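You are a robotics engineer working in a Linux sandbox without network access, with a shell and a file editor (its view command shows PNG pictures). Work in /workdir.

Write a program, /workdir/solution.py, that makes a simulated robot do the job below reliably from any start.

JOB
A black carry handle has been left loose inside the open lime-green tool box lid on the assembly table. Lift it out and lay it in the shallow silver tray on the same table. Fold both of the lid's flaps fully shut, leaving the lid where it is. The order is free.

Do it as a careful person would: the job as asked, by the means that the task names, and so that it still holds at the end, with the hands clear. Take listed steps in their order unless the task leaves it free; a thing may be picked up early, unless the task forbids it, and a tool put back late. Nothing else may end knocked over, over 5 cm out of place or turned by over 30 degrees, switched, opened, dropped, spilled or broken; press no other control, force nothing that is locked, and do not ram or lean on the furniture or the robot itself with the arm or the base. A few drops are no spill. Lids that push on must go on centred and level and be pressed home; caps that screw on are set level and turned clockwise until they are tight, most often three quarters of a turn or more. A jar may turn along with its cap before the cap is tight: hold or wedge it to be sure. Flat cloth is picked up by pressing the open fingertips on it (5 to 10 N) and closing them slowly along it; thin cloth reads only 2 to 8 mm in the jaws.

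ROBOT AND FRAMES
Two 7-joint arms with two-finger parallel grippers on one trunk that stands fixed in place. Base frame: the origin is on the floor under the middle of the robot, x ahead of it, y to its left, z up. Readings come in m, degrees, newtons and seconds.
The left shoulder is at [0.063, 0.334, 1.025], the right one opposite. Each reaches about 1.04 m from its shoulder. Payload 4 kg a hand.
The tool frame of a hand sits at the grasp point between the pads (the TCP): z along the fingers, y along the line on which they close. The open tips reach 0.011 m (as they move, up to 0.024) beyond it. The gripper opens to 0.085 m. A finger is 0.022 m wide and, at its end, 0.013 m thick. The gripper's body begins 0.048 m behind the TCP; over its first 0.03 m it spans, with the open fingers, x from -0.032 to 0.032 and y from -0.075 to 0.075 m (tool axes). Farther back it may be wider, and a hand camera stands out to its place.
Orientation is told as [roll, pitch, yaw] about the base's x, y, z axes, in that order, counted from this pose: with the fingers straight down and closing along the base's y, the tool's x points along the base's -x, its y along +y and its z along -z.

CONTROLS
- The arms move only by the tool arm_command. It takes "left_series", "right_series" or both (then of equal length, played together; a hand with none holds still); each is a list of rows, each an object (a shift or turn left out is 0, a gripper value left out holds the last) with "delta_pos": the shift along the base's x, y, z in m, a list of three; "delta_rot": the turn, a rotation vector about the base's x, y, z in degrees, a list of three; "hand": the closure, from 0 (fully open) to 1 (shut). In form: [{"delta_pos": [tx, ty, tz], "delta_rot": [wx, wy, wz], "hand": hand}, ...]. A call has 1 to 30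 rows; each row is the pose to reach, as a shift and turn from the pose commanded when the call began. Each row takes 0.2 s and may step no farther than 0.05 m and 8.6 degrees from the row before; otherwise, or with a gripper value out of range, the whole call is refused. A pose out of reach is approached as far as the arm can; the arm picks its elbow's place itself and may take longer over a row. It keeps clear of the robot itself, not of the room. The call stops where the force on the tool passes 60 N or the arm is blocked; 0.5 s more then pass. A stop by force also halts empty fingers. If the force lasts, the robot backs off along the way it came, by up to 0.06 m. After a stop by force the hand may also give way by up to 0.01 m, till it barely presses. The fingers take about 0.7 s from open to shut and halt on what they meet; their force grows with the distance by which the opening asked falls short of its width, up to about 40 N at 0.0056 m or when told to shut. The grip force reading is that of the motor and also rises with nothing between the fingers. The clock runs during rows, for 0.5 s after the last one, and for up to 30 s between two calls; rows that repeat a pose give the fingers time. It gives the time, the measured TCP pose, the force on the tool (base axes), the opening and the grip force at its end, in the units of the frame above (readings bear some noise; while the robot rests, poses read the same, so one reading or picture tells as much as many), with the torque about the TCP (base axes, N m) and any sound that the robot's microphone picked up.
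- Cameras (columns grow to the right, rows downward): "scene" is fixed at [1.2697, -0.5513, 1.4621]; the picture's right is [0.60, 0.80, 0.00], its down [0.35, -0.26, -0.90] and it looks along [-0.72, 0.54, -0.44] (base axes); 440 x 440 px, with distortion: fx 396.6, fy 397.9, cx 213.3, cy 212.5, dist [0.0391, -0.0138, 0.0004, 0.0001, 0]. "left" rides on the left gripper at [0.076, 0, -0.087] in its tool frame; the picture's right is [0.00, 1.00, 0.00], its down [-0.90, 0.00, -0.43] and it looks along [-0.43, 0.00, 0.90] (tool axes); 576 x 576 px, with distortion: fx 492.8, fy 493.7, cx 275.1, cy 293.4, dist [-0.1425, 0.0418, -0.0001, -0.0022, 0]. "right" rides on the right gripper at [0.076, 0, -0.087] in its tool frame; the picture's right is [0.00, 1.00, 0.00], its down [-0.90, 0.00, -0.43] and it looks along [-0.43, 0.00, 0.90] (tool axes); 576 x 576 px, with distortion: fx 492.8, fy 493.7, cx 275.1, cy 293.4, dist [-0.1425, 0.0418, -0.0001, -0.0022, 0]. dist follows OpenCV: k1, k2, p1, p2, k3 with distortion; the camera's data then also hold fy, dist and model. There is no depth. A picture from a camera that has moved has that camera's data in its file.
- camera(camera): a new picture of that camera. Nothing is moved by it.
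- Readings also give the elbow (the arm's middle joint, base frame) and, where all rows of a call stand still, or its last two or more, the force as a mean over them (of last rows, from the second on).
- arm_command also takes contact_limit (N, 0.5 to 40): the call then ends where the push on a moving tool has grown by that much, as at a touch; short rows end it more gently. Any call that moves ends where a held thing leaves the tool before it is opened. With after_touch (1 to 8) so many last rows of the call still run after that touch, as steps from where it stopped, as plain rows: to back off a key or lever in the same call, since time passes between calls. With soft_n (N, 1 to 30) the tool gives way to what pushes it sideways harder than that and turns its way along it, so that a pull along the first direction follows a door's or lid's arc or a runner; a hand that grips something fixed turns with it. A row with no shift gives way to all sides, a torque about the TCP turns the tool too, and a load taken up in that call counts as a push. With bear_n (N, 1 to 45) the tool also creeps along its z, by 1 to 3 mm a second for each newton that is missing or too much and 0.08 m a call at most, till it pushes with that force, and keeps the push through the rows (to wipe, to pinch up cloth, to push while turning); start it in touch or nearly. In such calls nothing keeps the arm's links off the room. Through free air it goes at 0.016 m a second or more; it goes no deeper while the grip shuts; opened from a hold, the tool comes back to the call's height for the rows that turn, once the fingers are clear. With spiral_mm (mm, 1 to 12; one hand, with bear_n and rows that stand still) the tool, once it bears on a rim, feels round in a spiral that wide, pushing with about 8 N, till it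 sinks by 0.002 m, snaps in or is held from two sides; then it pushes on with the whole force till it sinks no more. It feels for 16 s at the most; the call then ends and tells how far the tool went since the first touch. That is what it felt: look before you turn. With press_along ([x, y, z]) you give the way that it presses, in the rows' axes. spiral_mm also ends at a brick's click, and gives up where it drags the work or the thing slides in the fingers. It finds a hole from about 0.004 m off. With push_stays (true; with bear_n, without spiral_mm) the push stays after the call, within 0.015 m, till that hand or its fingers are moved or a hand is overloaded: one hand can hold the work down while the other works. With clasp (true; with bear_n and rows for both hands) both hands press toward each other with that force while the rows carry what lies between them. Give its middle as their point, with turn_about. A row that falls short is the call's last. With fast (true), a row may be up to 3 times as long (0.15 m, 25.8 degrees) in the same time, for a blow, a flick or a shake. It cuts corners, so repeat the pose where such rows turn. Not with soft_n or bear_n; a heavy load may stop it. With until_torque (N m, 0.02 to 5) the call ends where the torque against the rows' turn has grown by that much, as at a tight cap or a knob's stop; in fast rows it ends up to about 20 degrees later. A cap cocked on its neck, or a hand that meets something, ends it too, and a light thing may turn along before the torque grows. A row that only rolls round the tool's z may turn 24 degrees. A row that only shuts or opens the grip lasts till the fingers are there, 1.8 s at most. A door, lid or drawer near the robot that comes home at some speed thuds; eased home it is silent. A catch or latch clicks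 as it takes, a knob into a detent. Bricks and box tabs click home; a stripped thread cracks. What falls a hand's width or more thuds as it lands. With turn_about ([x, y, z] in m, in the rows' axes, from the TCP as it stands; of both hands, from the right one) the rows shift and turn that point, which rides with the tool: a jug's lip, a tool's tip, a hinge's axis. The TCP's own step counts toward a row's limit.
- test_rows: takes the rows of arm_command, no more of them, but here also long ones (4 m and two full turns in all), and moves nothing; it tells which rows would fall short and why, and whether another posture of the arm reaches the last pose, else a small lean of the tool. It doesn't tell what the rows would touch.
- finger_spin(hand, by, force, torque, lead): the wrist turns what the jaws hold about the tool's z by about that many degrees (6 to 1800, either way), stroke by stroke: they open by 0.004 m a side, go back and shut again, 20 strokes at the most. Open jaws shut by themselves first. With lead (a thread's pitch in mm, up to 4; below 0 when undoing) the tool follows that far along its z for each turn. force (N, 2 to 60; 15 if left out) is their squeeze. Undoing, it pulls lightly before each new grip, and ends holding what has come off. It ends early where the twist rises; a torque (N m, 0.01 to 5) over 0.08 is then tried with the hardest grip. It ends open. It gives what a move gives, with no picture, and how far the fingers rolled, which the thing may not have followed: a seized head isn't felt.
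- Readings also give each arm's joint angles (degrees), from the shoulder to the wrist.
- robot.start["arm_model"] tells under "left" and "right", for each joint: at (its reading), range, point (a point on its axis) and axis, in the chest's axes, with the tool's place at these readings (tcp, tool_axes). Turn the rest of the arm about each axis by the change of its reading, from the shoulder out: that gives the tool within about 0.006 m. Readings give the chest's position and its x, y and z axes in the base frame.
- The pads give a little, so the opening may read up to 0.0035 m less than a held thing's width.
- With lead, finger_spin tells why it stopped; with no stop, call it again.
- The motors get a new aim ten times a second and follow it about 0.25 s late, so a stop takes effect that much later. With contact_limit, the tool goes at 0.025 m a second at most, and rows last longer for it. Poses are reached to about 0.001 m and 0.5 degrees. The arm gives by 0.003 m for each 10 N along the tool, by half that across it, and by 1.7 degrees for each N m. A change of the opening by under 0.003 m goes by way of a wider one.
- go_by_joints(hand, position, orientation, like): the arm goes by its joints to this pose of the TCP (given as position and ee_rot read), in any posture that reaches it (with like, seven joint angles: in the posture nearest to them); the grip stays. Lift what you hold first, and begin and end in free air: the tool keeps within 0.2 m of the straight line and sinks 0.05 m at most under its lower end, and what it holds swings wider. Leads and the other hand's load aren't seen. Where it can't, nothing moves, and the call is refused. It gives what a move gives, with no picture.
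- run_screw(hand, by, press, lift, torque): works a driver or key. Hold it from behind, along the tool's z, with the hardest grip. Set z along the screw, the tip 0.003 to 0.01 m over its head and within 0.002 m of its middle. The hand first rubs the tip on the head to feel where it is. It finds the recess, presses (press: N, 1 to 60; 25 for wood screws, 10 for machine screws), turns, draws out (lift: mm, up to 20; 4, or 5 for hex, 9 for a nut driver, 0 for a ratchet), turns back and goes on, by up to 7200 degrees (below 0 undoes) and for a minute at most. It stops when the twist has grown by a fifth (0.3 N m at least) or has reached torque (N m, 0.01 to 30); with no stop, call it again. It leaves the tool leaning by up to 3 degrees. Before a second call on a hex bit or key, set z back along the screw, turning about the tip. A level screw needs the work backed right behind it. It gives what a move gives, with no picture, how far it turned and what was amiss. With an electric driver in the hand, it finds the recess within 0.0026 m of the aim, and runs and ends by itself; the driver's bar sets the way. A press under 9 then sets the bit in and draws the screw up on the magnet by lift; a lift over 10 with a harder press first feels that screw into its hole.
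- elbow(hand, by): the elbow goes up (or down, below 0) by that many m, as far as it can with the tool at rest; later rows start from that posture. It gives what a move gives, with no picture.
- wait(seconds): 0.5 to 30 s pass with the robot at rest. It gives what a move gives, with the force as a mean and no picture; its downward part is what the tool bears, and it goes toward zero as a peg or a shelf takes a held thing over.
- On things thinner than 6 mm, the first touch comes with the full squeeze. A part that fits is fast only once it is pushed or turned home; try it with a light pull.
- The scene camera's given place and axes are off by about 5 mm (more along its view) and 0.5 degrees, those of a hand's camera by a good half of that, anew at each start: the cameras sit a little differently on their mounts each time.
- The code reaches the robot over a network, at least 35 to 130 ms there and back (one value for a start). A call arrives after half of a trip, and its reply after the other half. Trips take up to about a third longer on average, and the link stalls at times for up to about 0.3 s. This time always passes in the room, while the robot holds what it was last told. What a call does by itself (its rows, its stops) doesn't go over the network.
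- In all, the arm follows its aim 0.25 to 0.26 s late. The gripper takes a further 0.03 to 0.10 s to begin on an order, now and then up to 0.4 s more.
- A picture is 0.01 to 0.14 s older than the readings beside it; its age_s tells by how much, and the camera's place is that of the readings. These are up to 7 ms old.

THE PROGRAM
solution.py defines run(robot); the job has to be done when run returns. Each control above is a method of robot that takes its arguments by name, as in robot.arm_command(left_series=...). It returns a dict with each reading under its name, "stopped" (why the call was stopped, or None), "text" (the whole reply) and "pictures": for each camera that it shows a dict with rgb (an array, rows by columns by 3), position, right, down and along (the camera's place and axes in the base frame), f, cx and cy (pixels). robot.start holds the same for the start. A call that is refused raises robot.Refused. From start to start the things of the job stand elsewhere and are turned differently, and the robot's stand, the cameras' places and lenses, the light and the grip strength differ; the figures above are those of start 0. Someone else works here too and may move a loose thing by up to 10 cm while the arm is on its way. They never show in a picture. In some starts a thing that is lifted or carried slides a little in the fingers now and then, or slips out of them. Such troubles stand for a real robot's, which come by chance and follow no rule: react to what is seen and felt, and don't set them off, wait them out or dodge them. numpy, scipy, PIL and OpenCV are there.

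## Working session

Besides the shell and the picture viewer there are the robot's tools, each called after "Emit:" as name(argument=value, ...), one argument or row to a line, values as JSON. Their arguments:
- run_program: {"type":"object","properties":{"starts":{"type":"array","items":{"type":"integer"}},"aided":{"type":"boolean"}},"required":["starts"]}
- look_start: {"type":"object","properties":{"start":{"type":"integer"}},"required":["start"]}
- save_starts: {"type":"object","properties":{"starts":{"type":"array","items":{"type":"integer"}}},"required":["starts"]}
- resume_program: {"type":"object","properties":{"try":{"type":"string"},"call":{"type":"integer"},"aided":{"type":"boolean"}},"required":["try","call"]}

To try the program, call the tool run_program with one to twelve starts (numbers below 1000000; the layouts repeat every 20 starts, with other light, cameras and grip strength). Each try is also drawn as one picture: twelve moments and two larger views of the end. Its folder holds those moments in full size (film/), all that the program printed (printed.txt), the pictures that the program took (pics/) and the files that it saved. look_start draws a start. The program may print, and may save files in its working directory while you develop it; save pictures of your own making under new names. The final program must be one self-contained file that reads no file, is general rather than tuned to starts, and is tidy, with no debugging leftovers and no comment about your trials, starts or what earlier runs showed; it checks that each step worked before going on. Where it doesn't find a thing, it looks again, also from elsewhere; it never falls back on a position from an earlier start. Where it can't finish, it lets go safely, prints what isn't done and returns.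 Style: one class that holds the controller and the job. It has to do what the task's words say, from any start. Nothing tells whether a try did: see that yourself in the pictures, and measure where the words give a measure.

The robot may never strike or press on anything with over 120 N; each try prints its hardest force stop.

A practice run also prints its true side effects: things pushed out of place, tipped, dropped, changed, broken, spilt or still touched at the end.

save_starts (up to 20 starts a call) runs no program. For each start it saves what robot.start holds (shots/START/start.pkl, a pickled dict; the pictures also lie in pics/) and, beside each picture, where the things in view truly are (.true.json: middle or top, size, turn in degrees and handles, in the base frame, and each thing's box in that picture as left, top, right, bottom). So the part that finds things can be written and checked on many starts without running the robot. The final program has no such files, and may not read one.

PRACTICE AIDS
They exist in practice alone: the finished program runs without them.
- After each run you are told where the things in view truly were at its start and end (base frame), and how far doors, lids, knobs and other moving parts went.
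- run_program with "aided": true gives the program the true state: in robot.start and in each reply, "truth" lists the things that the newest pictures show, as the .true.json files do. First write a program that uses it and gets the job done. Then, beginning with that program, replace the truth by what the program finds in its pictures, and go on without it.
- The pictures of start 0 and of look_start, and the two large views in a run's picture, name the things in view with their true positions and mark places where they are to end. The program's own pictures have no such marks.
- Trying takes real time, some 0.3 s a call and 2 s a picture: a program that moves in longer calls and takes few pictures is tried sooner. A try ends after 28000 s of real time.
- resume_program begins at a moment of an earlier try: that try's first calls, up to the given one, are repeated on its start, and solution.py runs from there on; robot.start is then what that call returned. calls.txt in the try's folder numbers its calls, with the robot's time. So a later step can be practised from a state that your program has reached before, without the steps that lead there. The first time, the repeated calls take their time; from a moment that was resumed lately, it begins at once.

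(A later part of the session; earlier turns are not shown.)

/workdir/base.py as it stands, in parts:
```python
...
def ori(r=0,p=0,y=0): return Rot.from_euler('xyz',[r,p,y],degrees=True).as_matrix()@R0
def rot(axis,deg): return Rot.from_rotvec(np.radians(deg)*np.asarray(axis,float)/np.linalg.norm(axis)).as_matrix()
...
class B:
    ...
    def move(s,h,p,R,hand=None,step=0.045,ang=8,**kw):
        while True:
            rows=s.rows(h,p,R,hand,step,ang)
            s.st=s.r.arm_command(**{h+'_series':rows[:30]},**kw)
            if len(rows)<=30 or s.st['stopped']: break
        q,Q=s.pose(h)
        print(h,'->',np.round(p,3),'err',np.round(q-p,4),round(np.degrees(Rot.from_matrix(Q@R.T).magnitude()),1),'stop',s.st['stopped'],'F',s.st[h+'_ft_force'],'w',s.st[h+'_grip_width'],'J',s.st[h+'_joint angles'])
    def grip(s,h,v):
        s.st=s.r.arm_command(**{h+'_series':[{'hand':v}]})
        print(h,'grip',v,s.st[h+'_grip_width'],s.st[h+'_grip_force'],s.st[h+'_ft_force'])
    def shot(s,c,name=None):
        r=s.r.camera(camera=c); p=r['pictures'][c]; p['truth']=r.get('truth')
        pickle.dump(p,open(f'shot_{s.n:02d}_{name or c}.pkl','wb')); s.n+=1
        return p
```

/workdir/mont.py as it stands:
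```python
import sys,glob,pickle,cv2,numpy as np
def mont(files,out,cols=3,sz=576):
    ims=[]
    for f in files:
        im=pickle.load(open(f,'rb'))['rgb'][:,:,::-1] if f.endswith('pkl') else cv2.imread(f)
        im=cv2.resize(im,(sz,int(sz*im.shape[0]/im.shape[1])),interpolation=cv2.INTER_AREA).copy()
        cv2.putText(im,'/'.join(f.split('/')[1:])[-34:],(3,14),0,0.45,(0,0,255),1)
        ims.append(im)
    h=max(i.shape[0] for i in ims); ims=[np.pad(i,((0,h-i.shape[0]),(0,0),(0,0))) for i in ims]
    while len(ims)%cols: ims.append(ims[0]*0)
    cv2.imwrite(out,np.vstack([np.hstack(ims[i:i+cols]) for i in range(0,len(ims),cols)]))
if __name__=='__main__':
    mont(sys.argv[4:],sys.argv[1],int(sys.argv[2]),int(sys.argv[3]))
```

View /workdir/v/m.png

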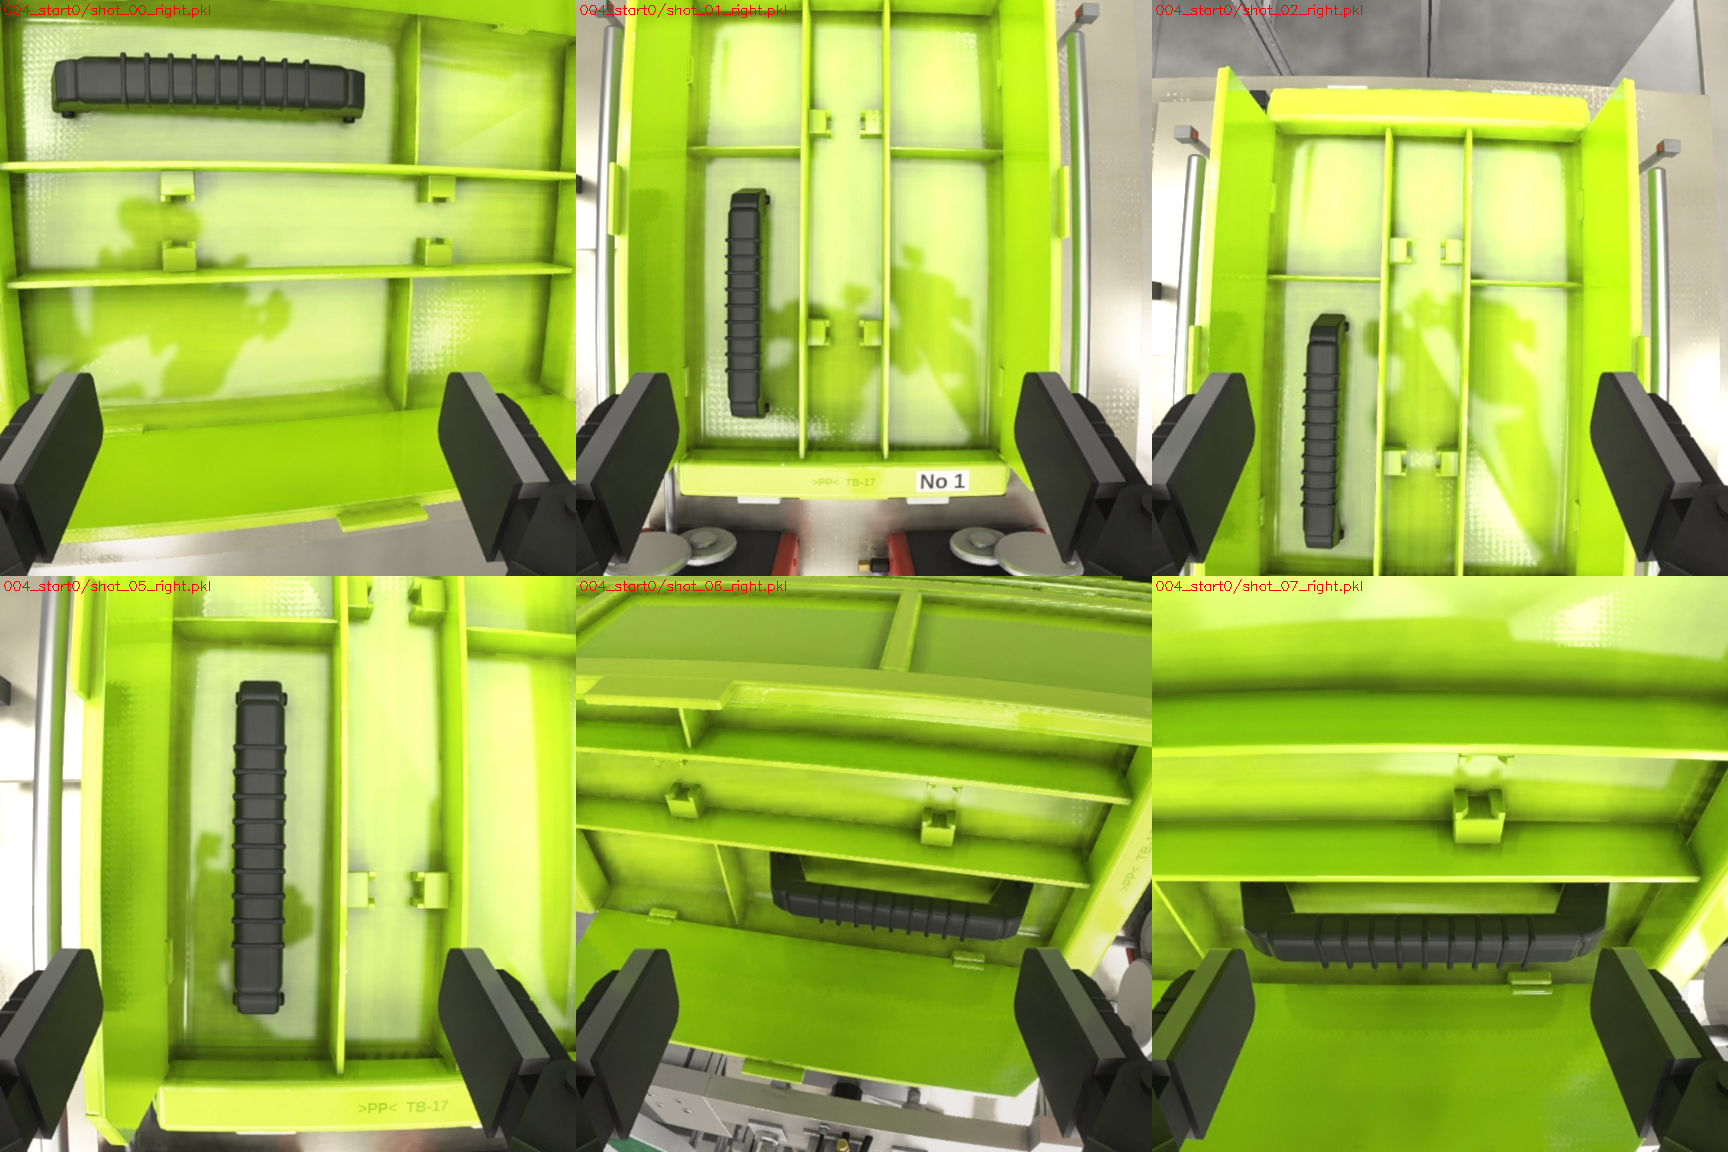

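View /workdir/v/m2.png

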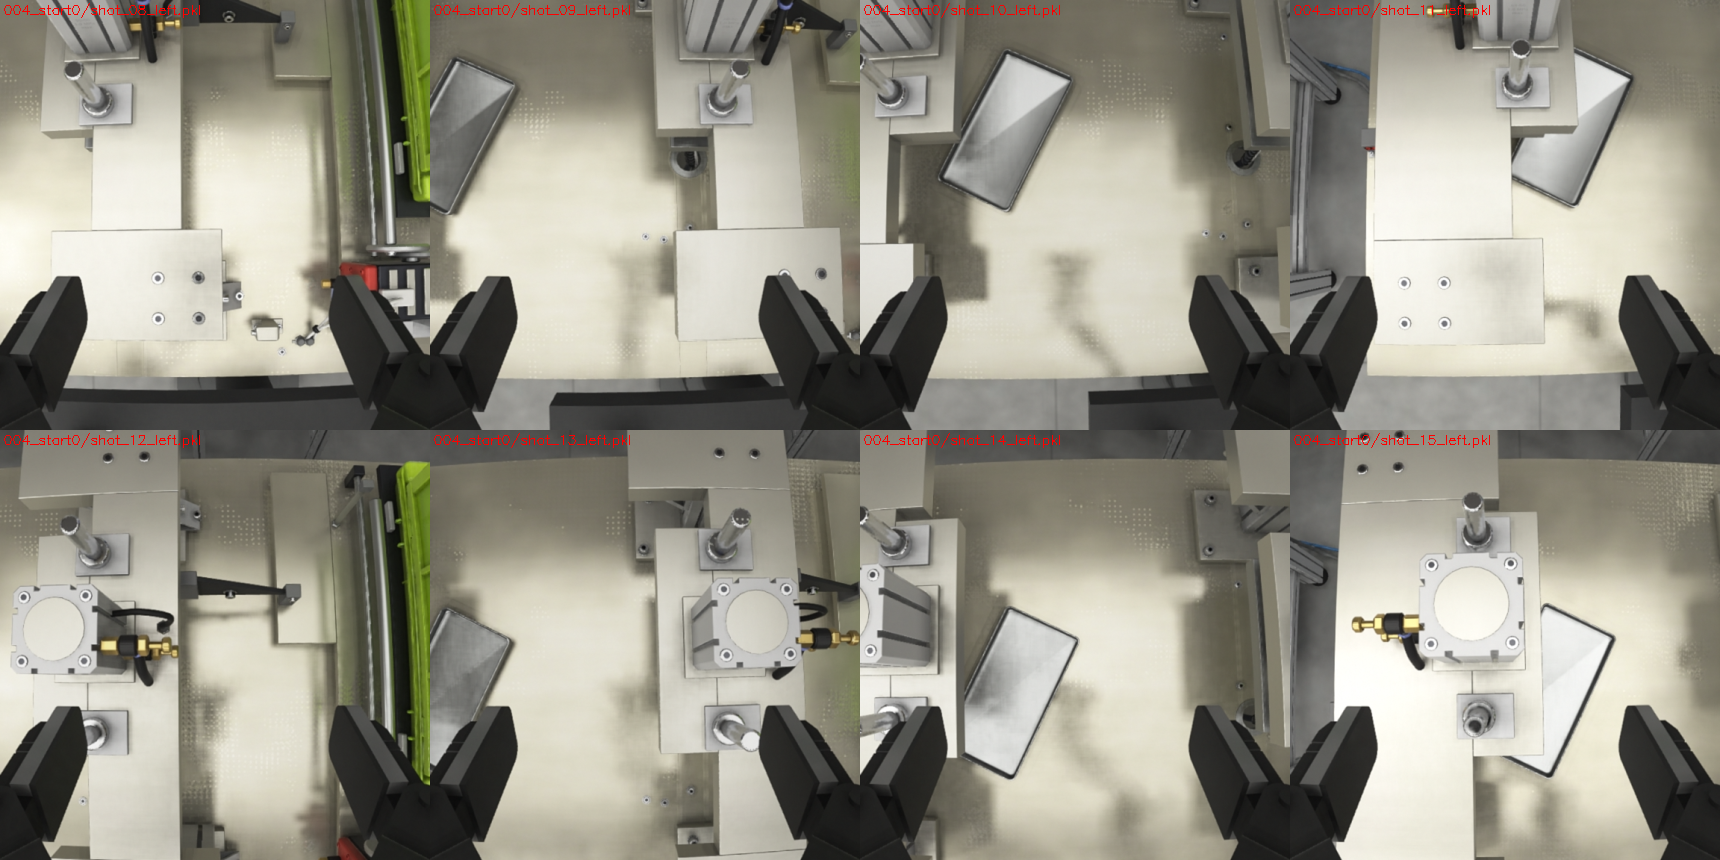

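```bash
cd /workdir; cat > geo.py <<'E'
import pickle,glob,numpy as np,cv2
def load(run,i): return pickle.load(open(glob.glob(f'runs/{run:03d}_*/shot_{i:02d}_*.pkl')[0],'rb'))
def KD(p): return np.array([[p['f'],0,p['cx']],[0,p.get('fy',p['f']),p['cy']],[0,0,1.]]),np.array(p.get('dist',np.zeros(5)),float)
def Rc(p): return np.array([p['right'],p['down'],p['along']],float)
def rays(p,uv):
    K,D=KD(p); n=cv2.undistortPoints(np.array(uv,float).reshape(-1,1,2),K,D).reshape(-1,2)
    d=np.c_[n,np.ones(len(n))]@Rc(p); return d/np.linalg.norm(d,axis=1)[:,None]
def proj(p,P):
    K,D=KD(p); c=(np.asarray(P,float).reshape(-1,3)-p['position'])@Rc(p).T
    x,y=c[:,0]/c[:,2],c[:,1]/c[:,2]; r2=x*x+y*y; k=1+D[0]*r2+D[1]*r2*r2+D[4]*r2**3
    u=x*k+2*D[2]*x*y+D[3]*(r2+2*x*x); v=y*k+D[2]*(r2+2*y*y)+2*D[3]*x*y
    o=np.c_[K[0,0]*u+K[0,2],K[1,1]*v+K[1,2]]; o[(c[:,2]<0.01)|(r2>2)]=-1000
    return o
def onz(p,uv,z):
    d=rays(p,uv); return p['position']+d*((z-p['position'][2])/d[:,2])[:,None]
def tri(*obs):
    A=np.zeros((3,3));b=np.zeros(3)
    for p,uv in obs:
        d=rays(p,uv)[0];M=np.eye(3)-np.outer(d,d);A+=M;b+=M@p['position']
    P=np.linalg.solve(A,b); return P.round(4),[round(float(np.linalg.norm(proj(p,P)[0]-uv)),1) for p,uv in obs]
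def ortho(p,z,x0,x1,y0,y1,res=0.001):
    xs=np.arange(x1,x0,-res);ys=np.arange(y1,y0,-res)
    Xg,Yg=np.meshgrid(xs,ys,indexing='ij');uv=proj(p,np.c_[Xg.ravel(),Yg.ravel(),np.full(Xg.size,z)]).astype(np.float32).reshape(*Xg.shape,2)
    return cv2.remap(p['rgb'],uv[...,0],uv[...,1],cv2.INTER_LINEAR)
E
python3 -c "
from geo import *
L=lambda i:load(4,i)
k=576/430
def m(i,u,v):
    j=i-8; return (L(i),((u-430*(j%4))*k,(v-430*(j//4))*k))
print('R near block far/+y corner',tri(m(8,52,231),m(9,676,230)))
print('R near block far/-y',tri(m(8,222,229),m(9,839,228)))
print('R near block near/+y',tri(m(8,52,338),m(9,679,340)))
print('R mid plate near/+y',tri(m(8,41,131),m(9,657,129),m(13,660,752)))
print('R mid plate far/+y',tri(m(12,40,536),m(13,655,529)))
print('R far block near/+y',tri(m(12,20,499),m(13,628,488)))
print('R rod top near',tri(m(8,72,68),m(9,741,67),m(13,750,741)))
print('R rod top far',tri(m(12,69,524),m(13,741,516)))
print('R cyl top',tri(m(12,53,628),m(13,756,622)))
print('L mid plate near/-y',tri(m(10,959,133),m(11,1577,127),m(15,1543,755),m(14,962,757)))
print('L mid plate far/-y',tri(m(14,958,519),m(15,1537,513)))
print('L near block far/-y',tri(m(10,913,243),m(11,1543,238)))
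print('L far block near/-y',tri(m(14,923,507),m(15,1498,499)))
print('L rod top far',tri(m(14,864,515),m(15,1473,503)))
print('tray corner',tri(m(9,515,86),m(10,1071,77),m(11,1632,76),m(14,1078,638)))
print('R base plate',tri(m(13,635,560),m(14,1198,560)))
print('table screw',tri(m(9,664,239),m(10,1223,236),m(13,665,802)))
z=1.0
for n,o in (('L near block near/-y',m(11,1545,342)),('L beam -y',m(11,1512,200)),('R beam +y',m(8,93,200))): print(n,onz(*o,1.01))
print('table near edge',onz(*m(10,1100,378),0.85),'far',onz(*m(14,1100,457),0.85))
"

```

```text
R near block far/+y corner (array([0.4595, 0.2605, 1.0268]), [0.8, 0.9])
R near block far/-y (array([0.4593, 0.0867, 1.0242]), [0.2, 0.1])
R near block near/+y (array([0.3507, 0.2596, 1.0284]), [0.5, 0.6])
R mid plate near/+y (array([0.5658, 0.2773, 1.0237]), [0.6, 0.4, 0.6])
R mid plate far/+y (array([0.7957, 0.2772, 1.0232]), [0.4, 0.5])
R far block near/+y (array([0.8425, 0.3048, 1.0217]), [0.9, 0.9])
R rod top near (array([0.5902, 0.2116, 1.1107]), [0.2, 1.4, 1.5])
R rod top far (array([0.7709, 0.211 , 1.1081]), [0.9, 0.9])
R cyl top (array([0.68  , 0.2112, 1.1301]), [0.2, 0.3])
L mid plate near/-y (array([0.5647, 0.6122, 1.0186]), [2.2, 2.5, 2.1, 1.7])
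L mid plate far/-y (array([0.8131, 0.6144, 1.0274]), [0.0, 0.0])
L near block far/-y (array([0.4496, 0.6539, 1.0292]), [0.2, 0.3])
L far block near/-y (array([0.8308, 0.6551, 1.0244]), [0.1, 0.1])
L rod top far (array([0.7876, 0.6767, 1.1017]), [0.3, 0.3])
tray corner (array([0.7007, 0.4868, 0.8585]), [3.6, 2.1, 1.3, 1.0])
R base plate (array([0.8174, 0.2981, 0.8553]), [1.0, 1.0])
table screw (array([0.4556, 0.2599, 0.8472]), [0.2, 0.3, 0.3])
L near block near/-y [[0.34220137 0.65104438 1.01      ]]
L beam -y [[0.49038956 0.68338606 1.01      ]]
R beam +y [[0.49227612 0.22296981 1.01      ]]
table near edge [[0.25004515 0.45263712 0.85      ]] far [[0.99539174 0.4425399  0.85      ]]
```

```bash
cd /workdir; python3 -c "
from geo import *
L=lambda i:load(4,i)
pos={0:(0,0),1:(576,0),2:(1152,0),5:(0,576),6:(576,576),7:(1152,576)}
def m(i,u,v): return (L(i),(u-pos[i][0],v-pos[i][1]))
A=load(3,1)
def a(u,v): return (A,(u-576,v))
C=np.array([0.702,-0.279,0])
def t(n,*o):
    P,e=tri(*o); print(n,(P-C).round(4),e)
t('left divider near top',m(1,803,457),m(5,340,1071),a(891,171),m(6,1088,885),m(7,1698,879))
t('right divider near top',m(1,885,457),a(805,171),m(6,1128,801),m(0,10,285))
t('left divider far top',m(2,1389,129),a(877,466))
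t('cross wall top at divider',m(1,801,151),m(2,1383,279),m(0,416,164),m(5,336,620))
t('left flap far top corner',m(2,1226,68),a(975,543))
t('right flap far top corner',m(2,1628,80),a(727,543))
t('left flap near top corner',m(5,93,1112),a(1053,223),m(6,1018,1093))
t('left flap near chamfer low',m(5,120,1144),a(1022,180))
t('lid near-left top corner',m(1,683,495),m(5,163,1127),a(1022,135))
t('lid near-right top corner',m(1,1004,495),a(672,135))
t('lid far-left top inner',m(2,1272,119),a(955,484))
t('lid near inner edge',m(1,680,464),m(5,160,1086),a(1022,171))
t('label corner',m(1,916,472),a(769,165))
t('tab near',m(1,616,235),m(5,82,697),m(6,802,1076))
t('clip',m(1,828,343),m(5,373,906),m(2,1404,474))
"
python3 -c "
from geo import *
ims=[]
for i,(u0,u1,v0,v1) in ((0,(35,385,35,140)),(7,(70,470,290,410))):
    im=load(4,i)['rgb'][v0:v1,u0:u1]; im=(255*(im/255.)**0.6).astype(np.uint8); ims.append(cv2.resize(im,None,fx=1400/im.shape[1],fy=1400/im.shape[1],interpolation=cv2.INTER_CUBIC))
im=np.rot90(load(4,5)['rgb'][90:450,215:305]);im=(255*(im/255.)**0.6).astype(np.uint8);ims.append(cv2.resize(im,None,fx=1400/im.shape[1],fy=1400/im.shape[1],interpolation=cv2.INTER_CUBIC))
cv2.imwrite('v/m.png',np.vstack(ims)[:,:,::-1])
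"

```

```text
left divider near top [-0.1781  0.0312  0.9801] [1.0, 2.5, 2.8, 1.7, 1.5]
right divider near top [-0.1783 -0.0327  0.9799] [1.8, 1.5, 2.1, 2.5]
left divider far top [0.1787 0.0317 0.9783] [1.5, 1.0]
cross wall top at divider [0.059  0.0351 0.9739] [2.3, 1.7, 1.2, 4.7]
left flap far top corner [0.1769 0.1274 1.076 ] [1.0, 0.6]
right flap far top corner [ 0.1785 -0.1247  1.0742] [4.3, 2.6]
left flap near top corner [-0.1642  0.1333  1.0603] [8.4, 22.6, 19.4]
left flap near chamfer low [-0.1907  0.123   1.0267] [27.4, 17.9]
lid near-left top corner [-0.2085  0.1233  0.985 ] [2.2, 2.9, 4.1]
lid near-right top corner [-0.2083 -0.1251  0.9859] [0.6, 0.6]
lid far-left top inner [0.1732 0.1174 1.0077] [0.7, 0.5]
lid near inner edge [-0.1832  0.1245  0.9891] [0.7, 1.2, 1.3]
label corner [-0.1866 -0.0561  0.9903] [2.6, 2.7]
tab near [-0.0188  0.1291  1.0828] [1.5, 2.8, 2.6]
clip [-0.0924  0.0138  0.9651] [0.8, 0.7, 0.4]
```

View /workdir/v/m.png

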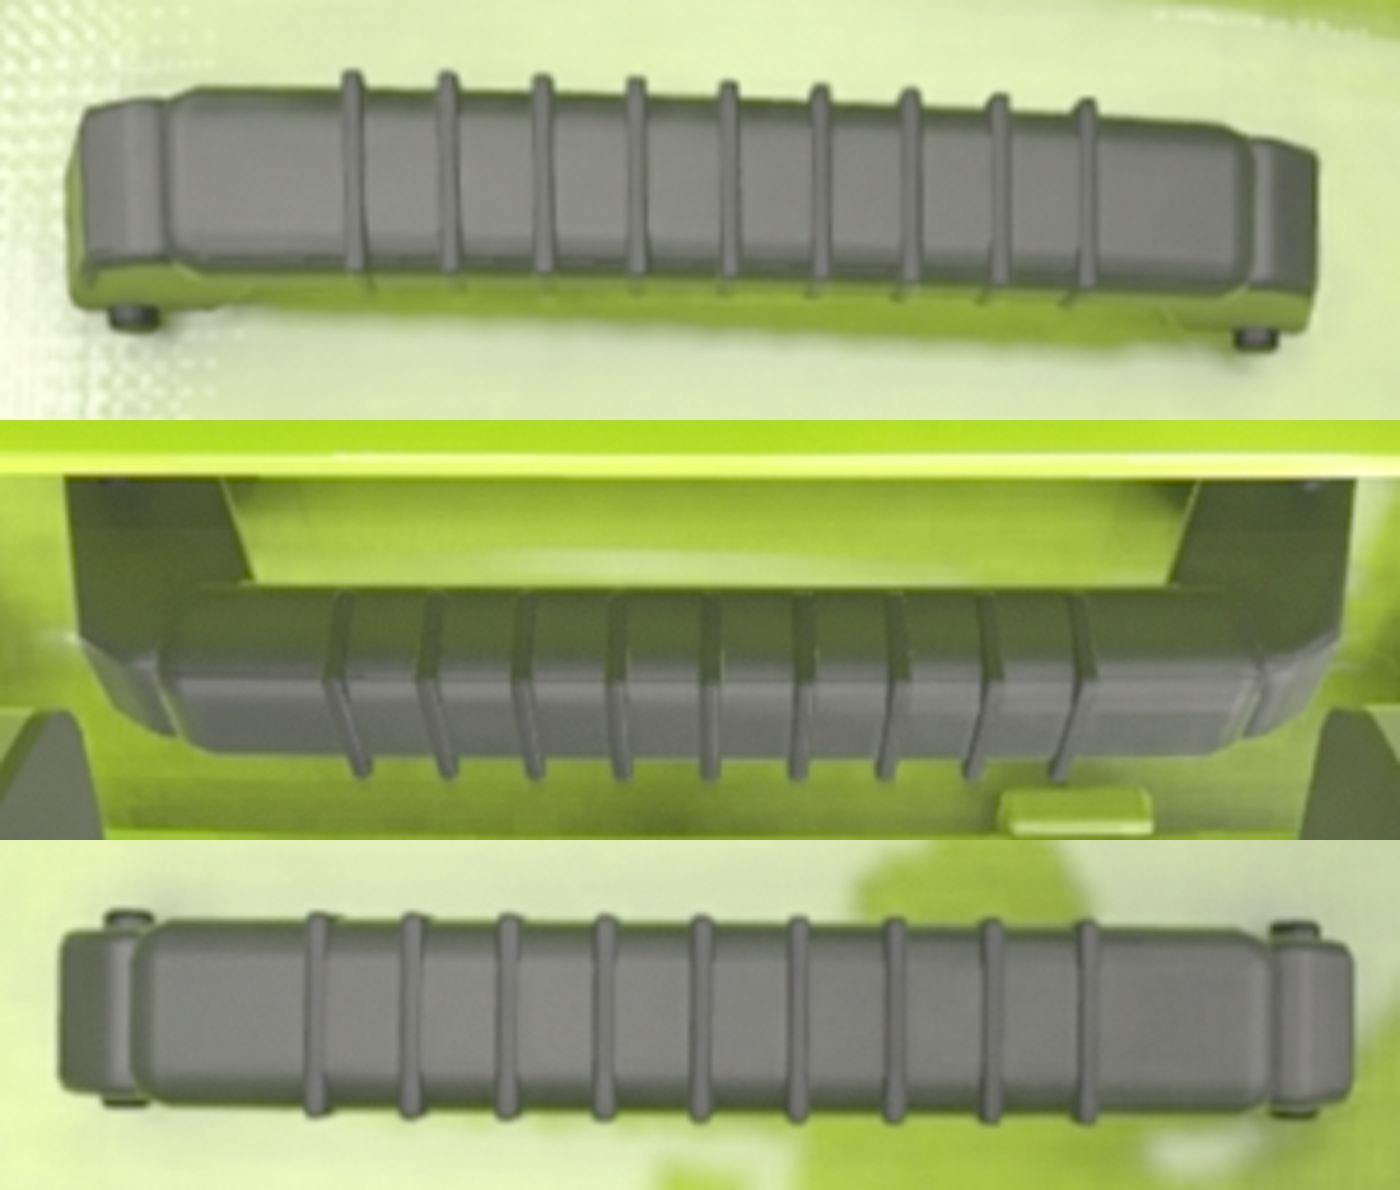

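```bash
cd /workdir; cat > ex3.py <<'E'
def run(robot):
    b=B(robot)
    b.move('left',[0.42,0.30,1.25],rot(Y,-10)@ori(0,0,60))
    b.move('left',[0.45,0.20,1.28],rot(Y,-25)@ori(0,0,179))
    for x,y in ((0.5,-0.04),(0.5,0.06),(0.36,0.0),(0.66,0.0)):
        b.move('left',[x,y,1.22],rot(Y,-28)@ori(0,0,179)); b.shot('left')
    b.move('left',[0.5,0.3,1.36],rot(Y,-28)@ori(0,0,179))
    b.move('right',[0.45,-0.28,1.22],rot(Y,-10)@ori(0,0,-60))
    b.move('right',[0.5,-0.28,1.24],rot(Y,-25)@ori(0,0,-179))
    for x,y in ((0.40,-0.28),(0.42,-0.5),(0.62,-0.55)):
        b.move('right',[x,y,1.24],rot(Y,-25)@ori(0,0,-179)); b.shot('right')
    b.move('right',[0.55,-0.2,1.24],rot(Y,-25)@ori(0,0,-179))
    for v in (0.2,0.4,0.6,0.8,1.0,0.45):
        b.grip('right',v); b.shot('right')
    H=rot(Z,45)@rot(Y,-90)
    b.move('right',[0.62,0.0,1.18],H@ori(0,0,-179))
    b.move('left',[0.53,-0.03,1.40],rot(Y,-40)@ori(0,0,179)); b.shot('left')
    b.move('right',[0.62,0.0,1.18],H@ori(0,0,-90)); b.shot('left')
E
cat base.py ex3.py > solution.py
```

```text
(no output)
```

Emit:
run_program(
  starts=[0],
  aided=true,
)

```text
start 0: the program ran to its end; ended at 50 s after 37 calls; force stops 0; side effects: none; picture: runs/005_start0/film.png
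truly, at the start (base frame, m): carry handle middle [0.64, -0.205, 0.97], turned -90.0 degrees; weighing tray top [0.624, 0.587, 0.854], turned -27.0 degrees; left flap of lid number one middle [0.703, -0.155, 1.03], turned to 91.0 degrees (shut 0.0, open 98.0); right flap of lid number one middle [0.703, -0.403, 1.03], turned to 88.0 degrees (shut 0.0, open 98.0); left closing rod middle [0.548, -0.118, 0.981], turned to -0.0 degrees (shut 0.0, open 80.0); right closing rod middle [0.548, -0.443, 0.981], turned to -0.0 degrees (shut 0.0, open 80.0); tool box lid number one middle [0.702, -0.279, 0.967], turned -90.0 degrees; right press ram middle [0.678, 0.214, 0.948], slid to 0.0 (shut 0.0, open 0.05)
truly, at the end (base frame, m): carry handle middle [0.64, -0.205, 0.97], turned -90.0 degrees; weighing tray top [0.624, 0.587, 0.854], turned -27.0 degrees; left flap of lid number one middle [0.703, -0.155, 1.03], turned to 91.0 degrees (shut 0.0, open 98.0); right flap of lid number one middle [0.703, -0.403, 1.03], turned to 88.0 degrees (shut 0.0, open 98.0); left closing rod middle [0.548, -0.118, 0.981], turned to -0.0 degrees (shut 0.0, open 80.0); right press ram middle [0.678, 0.214, 0.948], slid to 0.0 (shut 0.0, open 0.05); tool box lid number one middle [0.702, -0.279, 0.967], turned -90.0 degrees
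truly, parts that move: left flap of lid number one turns from 0 (shut) to 98 (open) degrees: 91 at the start, 91 to 91 on the way, 91 at the end; right flap of lid number one turns from 0 (shut) to 98 (open) degrees: 88 at the start, 88 to 88 on the way, 88 at the end; left closing rod turns from 0 (shut) to 80 (open) degrees: -0 at the start, -0 to -0 on the way, -0 at the end; right closing rod turns from 0 (shut) to 80 (open) degrees: -0 at the start, -0 to -0 on the way, -0 at the end; right press ram slides from 0 (shut) to 50 (open) mm: 0 at the start, 0 to 0 on the way, 0 at the end
 0.3] w 0.0849 J [14.3, 1.4, 9.8, 68.3, 0.2, 100.3, 115.5]
left -> [0.45 0.2  1.28] err [ 0.0001 -0.0008  0.0004] 0.3 stop None F [-0.2, -0.2, -0.3] w 0.0849 J [23.4, 0.0, -3.0, 68.4, 10.7, 89.2, -23.3]
left -> [ 0.5  -0.04  1.22] err [0.001  0.0012 0.0015] 0.2 stop None F [-0.7, 0.0, -0.5] w 0.0849 J [46.9, 24.3, -8.3, 49.9, 25.6, 88.6, -49.7]
left -> [0.5  0.06 1.22] err [-0.0002 -0.0016 -0.0019] 0.2 stop None F [0.7, 0.1, 0.2] w 0.0849 J [37.0, 12.7, -7.6, 67.3, 21.1, 79.7, -43.2]
left -> [0.36 0.   1.22] err [0.0003 0.0013 0.0011] 0.1 stop None F [-0.8, 0.5, 0.3] w 0.0849 J [52.5, 7.9, -14.6, 72.7, 27.5, 88.1, -64.0]
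left -> [0.66 0.   1.22] err [-0.0003 -0.0019 -0.0003] 0.1 stop None F [-0.4, -0.3, 0.4] w 0.0849 J [35.3, 46.1, -7.0, 10.2, 22.7, 100.4, -29.4]
left -> [0.5  0.3  1.36] err [-0.0014  0.0011  0.0006] 0.6 stop None F [-0.2, 0.0, 0.1] w 0.0849 J [1.1, 6.1, -5.1, 46.8, 3.1, 99.0, -3.2]
right -> [ 0.45 -0.28  1.22] err [-0.0001  0.     -0.0003] 0.3 stop None F [-0.6, 0.0, 0.5] w 0.0853 J [125.9, -10.2, 105.4, 71.6, 13.1, 96.1, 103.0]
right -> [ 0.5  -0.28  1.24] err [0.0007 0.     0.0003] 0.2 stop None F [0.7, -0.1, 0.1] w 0.0853 J [113.0, 1.3, 108.7, 76.5, 0.9, 79.1, -3.8]
right -> [ 0.4  -0.28  1.24] err [-0.0001  0.0003 -0.0004] 0.1 stop None F [0.8, -0.5, -0.8] w 0.0853 J [120.3, 22.6, 144.2, 87.7, -22.6, 86.8, 20.8]
right -> [ 0.42 -0.5   1.24] err [0.0008 0.0008 0.0019] 0.3 stop None F [0.1, 0.2, 0.5] w 0.0853 J [108.2, 4.1, 152.4, 79.2, -18.9, 86.1, 43.4]
right -> [ 0.62 -0.55  1.24] err [-0.0008 -0.0015 -0.0004] 0.2 stop None F [-0.2, -0.4, -0.2] w 0.0853 J [135.0, -29.5, 142.9, 41.0, 10.8, 90.0, 18.9]
right -> [ 0.55 -0.2   1.24] err [ 0.0002 -0.0006 -0.0022] 0.6 stop None F [-0.2, 0.2, -0.8] w 0.0853 J [159.1, -13.3, 127.9, 66.7, 22.2, 82.1, -26.0]
right grip 0.2 0.0684 0.1 [-0.2, 0.4, 0.2]
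right grip 0.4 0.0514 0.1 [0.3, -0.4, -0.3]
right grip 0.6 0.034 0.0 [0.0, 0.0, 0.4]
right grip 0.8 0.0172 0.2 [-0.5, 0.4, 0.1]
right grip 1.0 0.0001 30.3 [0.0, 0.0, -0.4]
right grip 0.45 0.047 0.0 [-0.8, 0.3, 0.8]
right -> [0.62 0.   1.18] err [-0.0003  0.001   0.0018] 0.2 stop None F [0.4, 1.2, -0.2] w 0.047 J [155.1, -30.6, 124.5, 119.1, 25.0, -42.5, 8.0]
left -> [ 0.53 -0.03  1.4 ] err [-0.0056  0.0557 -0.0073] 1.9 stop None F [-0.1, -0.6, 0.3] w 0.0849 J [47.6, 32.8, -7.3, 2.5, 36.8, 113.8, -27.3]
right -> [0.62 0.   1.18] err [ 0.0005 -0.0012  0.0003] 0.3 stop None F [-0.1, 0.5, 0.0] w 0.047 J [160.1, -27.4, 133.4, 119.0, 29.3, -45.1, 89.5]
```

```bash
cd /workdir; python3 mont.py v/m.png 4 430 runs/005_start0/shot_0[0-6]*.pkl runs/005_start0/shot_12*.pkl;
python3 -c "
from geo import *
from base import *
H=rot(Z,45)@rot(Y,-90)
ims=[]
for i,yaw,ax in ((13,-179,1),(14,-90,0)):
    p=load(5,i);R=H@ori(0,0,yaw);T=np.array([0.62,0,1.181])
    a=np.arange(-0.12,0.12,0.0005);z=np.arange(-0.26,0.04,0.0005)
    A,Zz=np.meshgrid(a,z);P=T+A.reshape(-1,1)*R[:,ax]+Zz.reshape(-1,1)*R[:,2]
    uv=proj(p,P).astype(np.float32).reshape(*A.shape,2);im=cv2.remap(p['rgb'],uv[...,0],uv[...,1],1);im=(255*(im/255.)**0.6).astype(np.uint8)
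    for v in np.arange(-0.12,0.12,0.02):
        k=int(round((v+0.12)/0.0005));im[::3,k]=(255,0,0);cv2.putText(im,'%d'%round(v*1000),(k-10,12),0,0.35,(0,0,255))
    for v in np.arange(-0.26,0.04,0.02):
        k=int(round((v+0.26)/0.0005));im[k,::3]=(255,0,0);cv2.putText(im,'%d'%round(v*1000),(0,k),0,0.35,(0,0,255))
    ims.append(im);print(p['position'])
cv2.imwrite('v/m2.png',np.hstack(ims)[:,:,::-1])
"
```

```text
[0.5304 0.0238 1.5077]
[0.5305 0.0244 1.5077]
```

View /workdir/v/m.png

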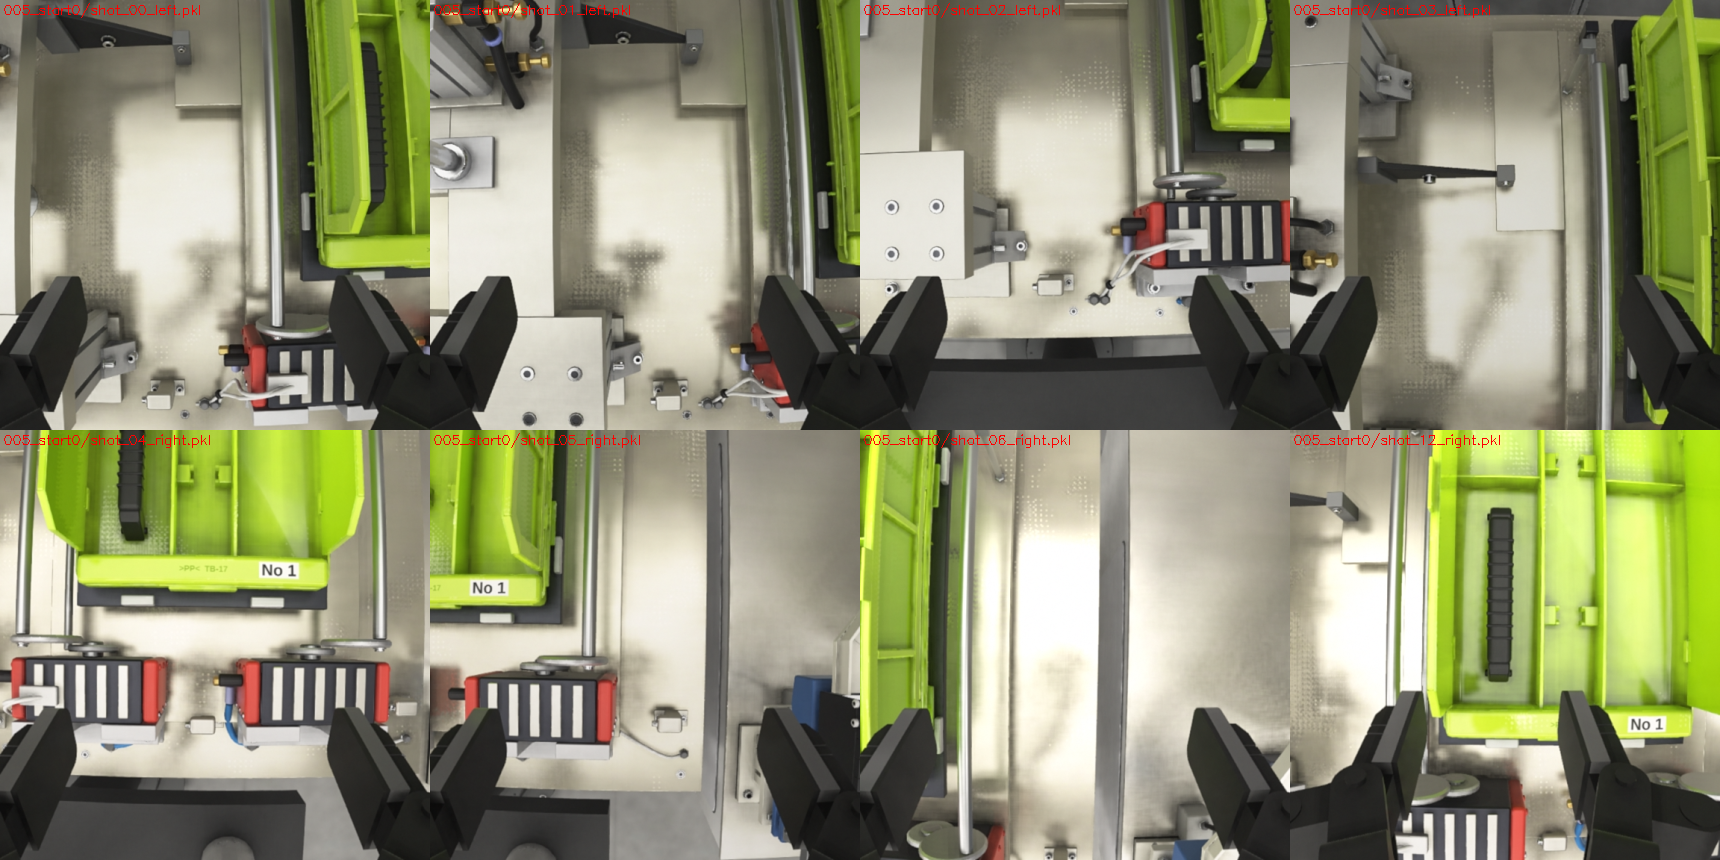

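View /workdir/v/m2.png

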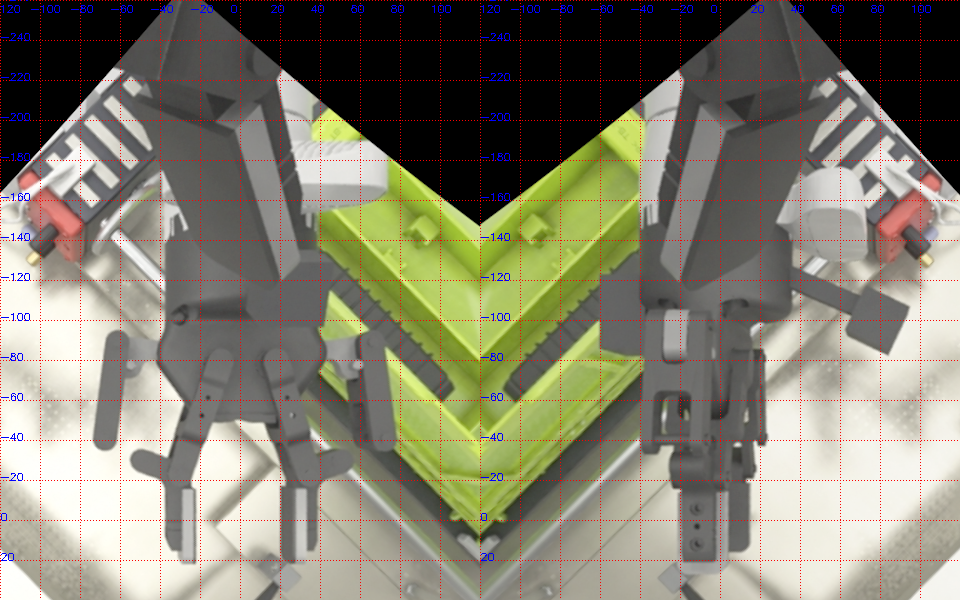

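```bash
cd /workdir; python3 -c "
from geo import *
L=lambda i:load(5,i)
k=576/430
def m(i,u,v):
    j=7 if i==12 else i; return (L(i),((u-430*(j%4))*k,(v-430*(j//4))*k))
C=np.array([0.702,-0.279,0])
def t(n,*o):
    P,e=tri(*o); print(n,(P-C).round(4),e)
t('small plate near/+y',m(0,176,105),m(1,682,105),m(3,1497,229),m(12,1343,562))
t('small plate near/-y',m(0,241,105),m(1,744,105),m(3,1564,229))
t('bracket tip top',m(0,182,37),m(1,695,38),m(3,1507,173),m(12,1336,499))
t('bracket root',m(1,566,28),m(3,1364,168))
t('bracket screw',m(0,108,40),m(1,623,38),m(3,1430,178))
t('sensor box',m(0,160,399),m(1,668,399),m(2,1048,286))
t('angle screw',m(0,132,358),m(1,638,360),m(2,1021,246))
t('red corner far +y',m(0,244,349),m(1,763,349),m(2,1145,203),m(4,12,659))
t('gold tip',m(0,219,349),m(1,732,349),m(2,1107,230))
t('disc +y',m(0,257,327),m(2,1154,181),m(4,11,639))
t('disc -y',m(4,391,644),m(5,608,660))
t('red -y corner',m(4,388,662),m(5,615,678))
t('nest corner',m(0,301,279),m(2,1193,152),m(4,78,607))
t('nest corner -y',m(4,327,609),m(5,573,623))
t('nest pad',m(0,306,210),m(2,1196,82),m(3,1624,372))
t('cable gland',m(0,203,404),m(1,706,404),m(2,1093,299))
t('baseplate corner',m(1,752,326),m(2,1136,213))
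t('brass',m(1,550,62),m(3,1337,261))
t('flap chamfer low',m(4,50,541),m(0,328,233),m(2,1213,90))
t('flap chamfer top',m(4,362,490),m(5,505,538))
t('sensor post',m(3,1590,40),(load(4,2),(1184-1152,133)),(load(4,1),(600-576,13)))
for n,o,z in (('baseplate edge',m(1,746,200),0.87),('baseplate edge',m(0,243,200),0.87),('baseplate -y',m(5,620,550),0.87),('table -y edge',m(5,703,550),0.85),('beam -y',m(1,553,200),1.024),('rod',m(0,273,200),0.981),('rod far',m(3,1600,63),0.981)): print(n,(onz(*o,z)[0]-C).round(3))
"
cat > ex4.py <<'E'
def run(robot):
    b=B(robot)
    b.move('left',[0.42,0.30,1.25],rot(Y,-10)@ori(0,0,60))
    b.move('left',[0.5,0.3,1.36],rot(Y,-28)@ori(0,0,179))
    b.move('right',[0.45,-0.28,1.22],rot(Y,-10)@ori(0,0,-60))
    b.move('right',[0.55,-0.2,1.24],rot(Y,-25)@ori(0,0,-179))
    H=rot(Z,20)@rot(Y,-90)
    b.move('right',[0.68,0.06,1.2],H@ori(0,0,-179))
    b.move('left',[0.53,0.03,1.38],rot(Y,-35)@ori(0,0,179))
    for v in (0,0.25,0.45,0.66,1.0):
        b.grip('right',v); b.shot('left')
E
cat base.py ex4.py > solution.py
```

```text
small plate near/+y [-0.0114  0.2773  0.8824] [1.0, 2.0, 1.9, 2.0]
small plate near/-y [-0.0105  0.194   0.8746] [0.2, 1.2, 1.1]
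bracket tip top [0.0491 0.2658 0.9382] [1.2, 3.2, 1.3, 3.2]
bracket root [0.0546 0.4136 0.9524] [4.0, 4.2]
bracket screw [0.045  0.3481 0.9429] [1.2, 1.0, 0.7]
sensor box [-0.378   0.3017  0.8861] [1.5, 1.5, 2.3]
angle screw [-0.3297  0.3367  0.8772] [0.7, 0.4, 0.5]
red corner far +y [-0.2886  0.205   0.9691] [2.3, 9.0, 6.5, 2.9]
gold tip [-0.3107  0.2289  0.9044] [1.9, 2.9, 4.7]
disc +y [-0.2651  0.1946  0.9864] [3.0, 1.8, 1.5]
disc -y [-0.2643 -0.1945  0.987 ] [0.5, 0.5]
red -y corner [-0.2836 -0.201   0.9692] [0.4, 0.4]
nest corner [-0.2269  0.1399  0.9411] [3.0, 1.3, 1.9]
nest corner -y [-0.2238 -0.1481  0.9202] [0.3, 0.4]
nest pad [-0.1566  0.1432  0.9672] [7.8, 3.7, 8.1]
cable gland [-0.4004  0.2477  0.8537] [0.4, 0.3, 0.5]
baseplate corner [-0.2908  0.1939  0.8787] [0.3, 0.4]
brass [-0.0354  0.4035  1.0487] [1.0, 1.0]
flap chamfer low [-0.1787  0.1399  1.0175] [8.0, 10.6, 13.4]
flap chamfer top [-0.1605 -0.1194  1.0859] [18.9, 19.2]
sensor post [0.1617 0.1862 1.0058] [4.7, 2.1, 6.7]
baseplate edge [-0.133  0.197  0.87 ]
baseplate edge [-0.133  0.194  0.87 ]
baseplate -y [-0.124 -0.2    0.87 ]
table -y edge [-0.116 -0.314  0.85 ]
beam -y [-0.145  0.406  1.024]
rod [-0.143  0.175  0.981]
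rod far [0.154 0.17  0.981]
```

Emit:
run_program(
  starts=[0],
  aided=true,
)

```text
start 0: the program ran to its end; ended at 23 s after 16 calls; force stops 0; side effects: none; picture: runs/006_start0/film.png
truly, at the start (base frame, m): carry handle middle [0.64, -0.205, 0.97], turned -90.0 degrees; weighing tray top [0.624, 0.587, 0.854], turned -27.0 degrees; left flap of lid number one middle [0.703, -0.155, 1.03], turned to 91.0 degrees (shut 0.0, open 98.0); right flap of lid number one middle [0.703, -0.403, 1.03], turned to 88.0 degrees (shut 0.0, open 98.0); left closing rod middle [0.548, -0.118, 0.981], turned to -0.0 degrees (shut 0.0, open 80.0); right closing rod middle [0.548, -0.443, 0.981], turned to -0.0 degrees (shut 0.0, open 80.0); tool box lid number one middle [0.702, -0.279, 0.967], turned -90.0 degrees; right press ram middle [0.678, 0.214, 0.948], slid to 0.0 (shut 0.0, open 0.05)
truly, at the end (base frame, m): carry handle middle [0.64, -0.205, 0.97], turned -90.0 degrees; weighing tray top [0.624, 0.587, 0.854], turned -27.0 degrees; left flap of lid number one middle [0.703, -0.155, 1.03], turned to 91.0 degrees (shut 0.0, open 98.0); right flap of lid number one middle [0.703, -0.403, 1.03], turned to 88.0 degrees (shut 0.0, open 98.0); right press ram middle [0.678, 0.214, 0.948], slid to 0.0 (shut 0.0, open 0.05); left closing rod middle [0.548, -0.118, 0.981], turned to -0.0 degrees (shut 0.0, open 80.0); tool box lid number one middle [0.702, -0.279, 0.967], turned -90.0 degrees
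truly, parts that move: left flap of lid number one turns from 0 (shut) to 98 (open) degrees: 91 at the start, 91 to 91 on the way, 91 at the end; right flap of lid number one turns from 0 (shut) to 98 (open) degrees: 88 at the start, 88 to 88 on the way, 88 at the end; left closing rod turns from 0 (shut) to 80 (open) degrees: -0 at the start, -0 to -0 on the way, -0 at the end; right closing rod turns from 0 (shut) to 80 (open) degrees: -0 at the start, -0 to -0 on the way, -0 at the end; right press ram slides from 0 (shut) to 50 (open) mm: 0 at the start, 0 to 0 on the way, 0 at the end
left -> [0.42 0.3  1.25] err [-0.0009  0.0005 -0.0004] 0.1 stop None F [-0.4, -1.3, 0.5] w 0.0849 J [14.4, 1.5, 9.7, 68.2, 0.5, 100.5, 115.4]
left -> [0.5  0.3  1.36] err [ 0.0012 -0.0006  0.0001] 0.1 stop None F [-0.6, -0.2, -0.1] w 0.0849 J [16.9, 6.2, 14.6, 46.7, -0.1, 99.3, -2.0]
right -> [ 0.45 -0.28  1.22] err [ 0.0009 -0.0003 -0.0003] 0.1 stop None F [0.2, 0.4, 0.2] w 0.0853 J [125.3, -10.2, 104.7, 71.7, 13.3, 95.8, 103.0]
right -> [ 0.55 -0.2   1.24] err [-0.0011  0.0009  0.0002] 0.3 stop None F [0.4, 0.3, 0.1] w 0.0853 J [158.8, -14.2, 125.8, 65.4, 23.6, 83.8, -27.0]
right -> [0.68 0.06 1.2 ] err [-0.0001  0.0002  0.001 ] 0.3 stop None F [0.4, 0.4, 0.2] w 0.0853 J [175.5, -49.1, 105.3, 103.8, 150.1, 68.0, -111.2]
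left -> [0.53 0.03 1.38] err [-0.0007  0.0123 -0.0014] 0.5 stop None F [-0.5, -0.2, -0.6] w 0.0849 J [44.6, 32.7, 8.7, 2.9, 17.7, 115.7, -25.5]
right grip 0 0.0853 0.0 [-0.7, 0.0, -0.4]
right grip 0.25 0.064 0.0 [-0.6, -0.1, 0.5]
right grip 0.45 0.047 0.0 [-0.9, 0.6, 0.0]
right grip 0.66 0.0294 0.1 [-1.0, 0.4, -0.6]
right grip 1.0 0.0 29.7 [0.2, 0.1, -0.3]
```

```bash
cd /workdir; python3 -c "
from geo import *
from base import *
H=rot(Z,20)@rot(Y,-90)
ims=[]
for i in range(5):
    p=load(6,i);R=H@ori(0,0,-179);T=np.array([0.68,0.06,1.201]);ax=1
    a=np.arange(-0.09,0.09,0.0005);z=np.arange(-0.14,0.04,0.0005)
    A,Zz=np.meshgrid(a,z);P=T+A.reshape(-1,1)*R[:,ax]+Zz.reshape(-1,1)*R[:,2]
    uv=proj(p,P).astype(np.float32).reshape(*A.shape,2);im=cv2.remap(p['rgb'],uv[...,0],uv[...,1],1);im=(255*(im/255.)**0.6).astype(np.uint8)
    for v in np.arange(-0.08,0.09,0.02):
        k=int(round((v+0.09)/0.0005));im[::3,k]=(255,0,0);cv2.putText(im,'%d'%round(v*1000),(k-10,12),0,0.35,(0,0,255))
    for v in np.arange(-0.14,0.039,0.02):
        k=int(round((v+0.14)/0.0005));im[k,::3]=(255,0,0);cv2.putText(im,'%d'%round(v*1000),(0,k),0,0.35,(0,0,255))
    ims.append(im)
cv2.imwrite('v/m2.png',np.hstack(ims)[:,:,::-1])
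"
```

```text
(no output)
```

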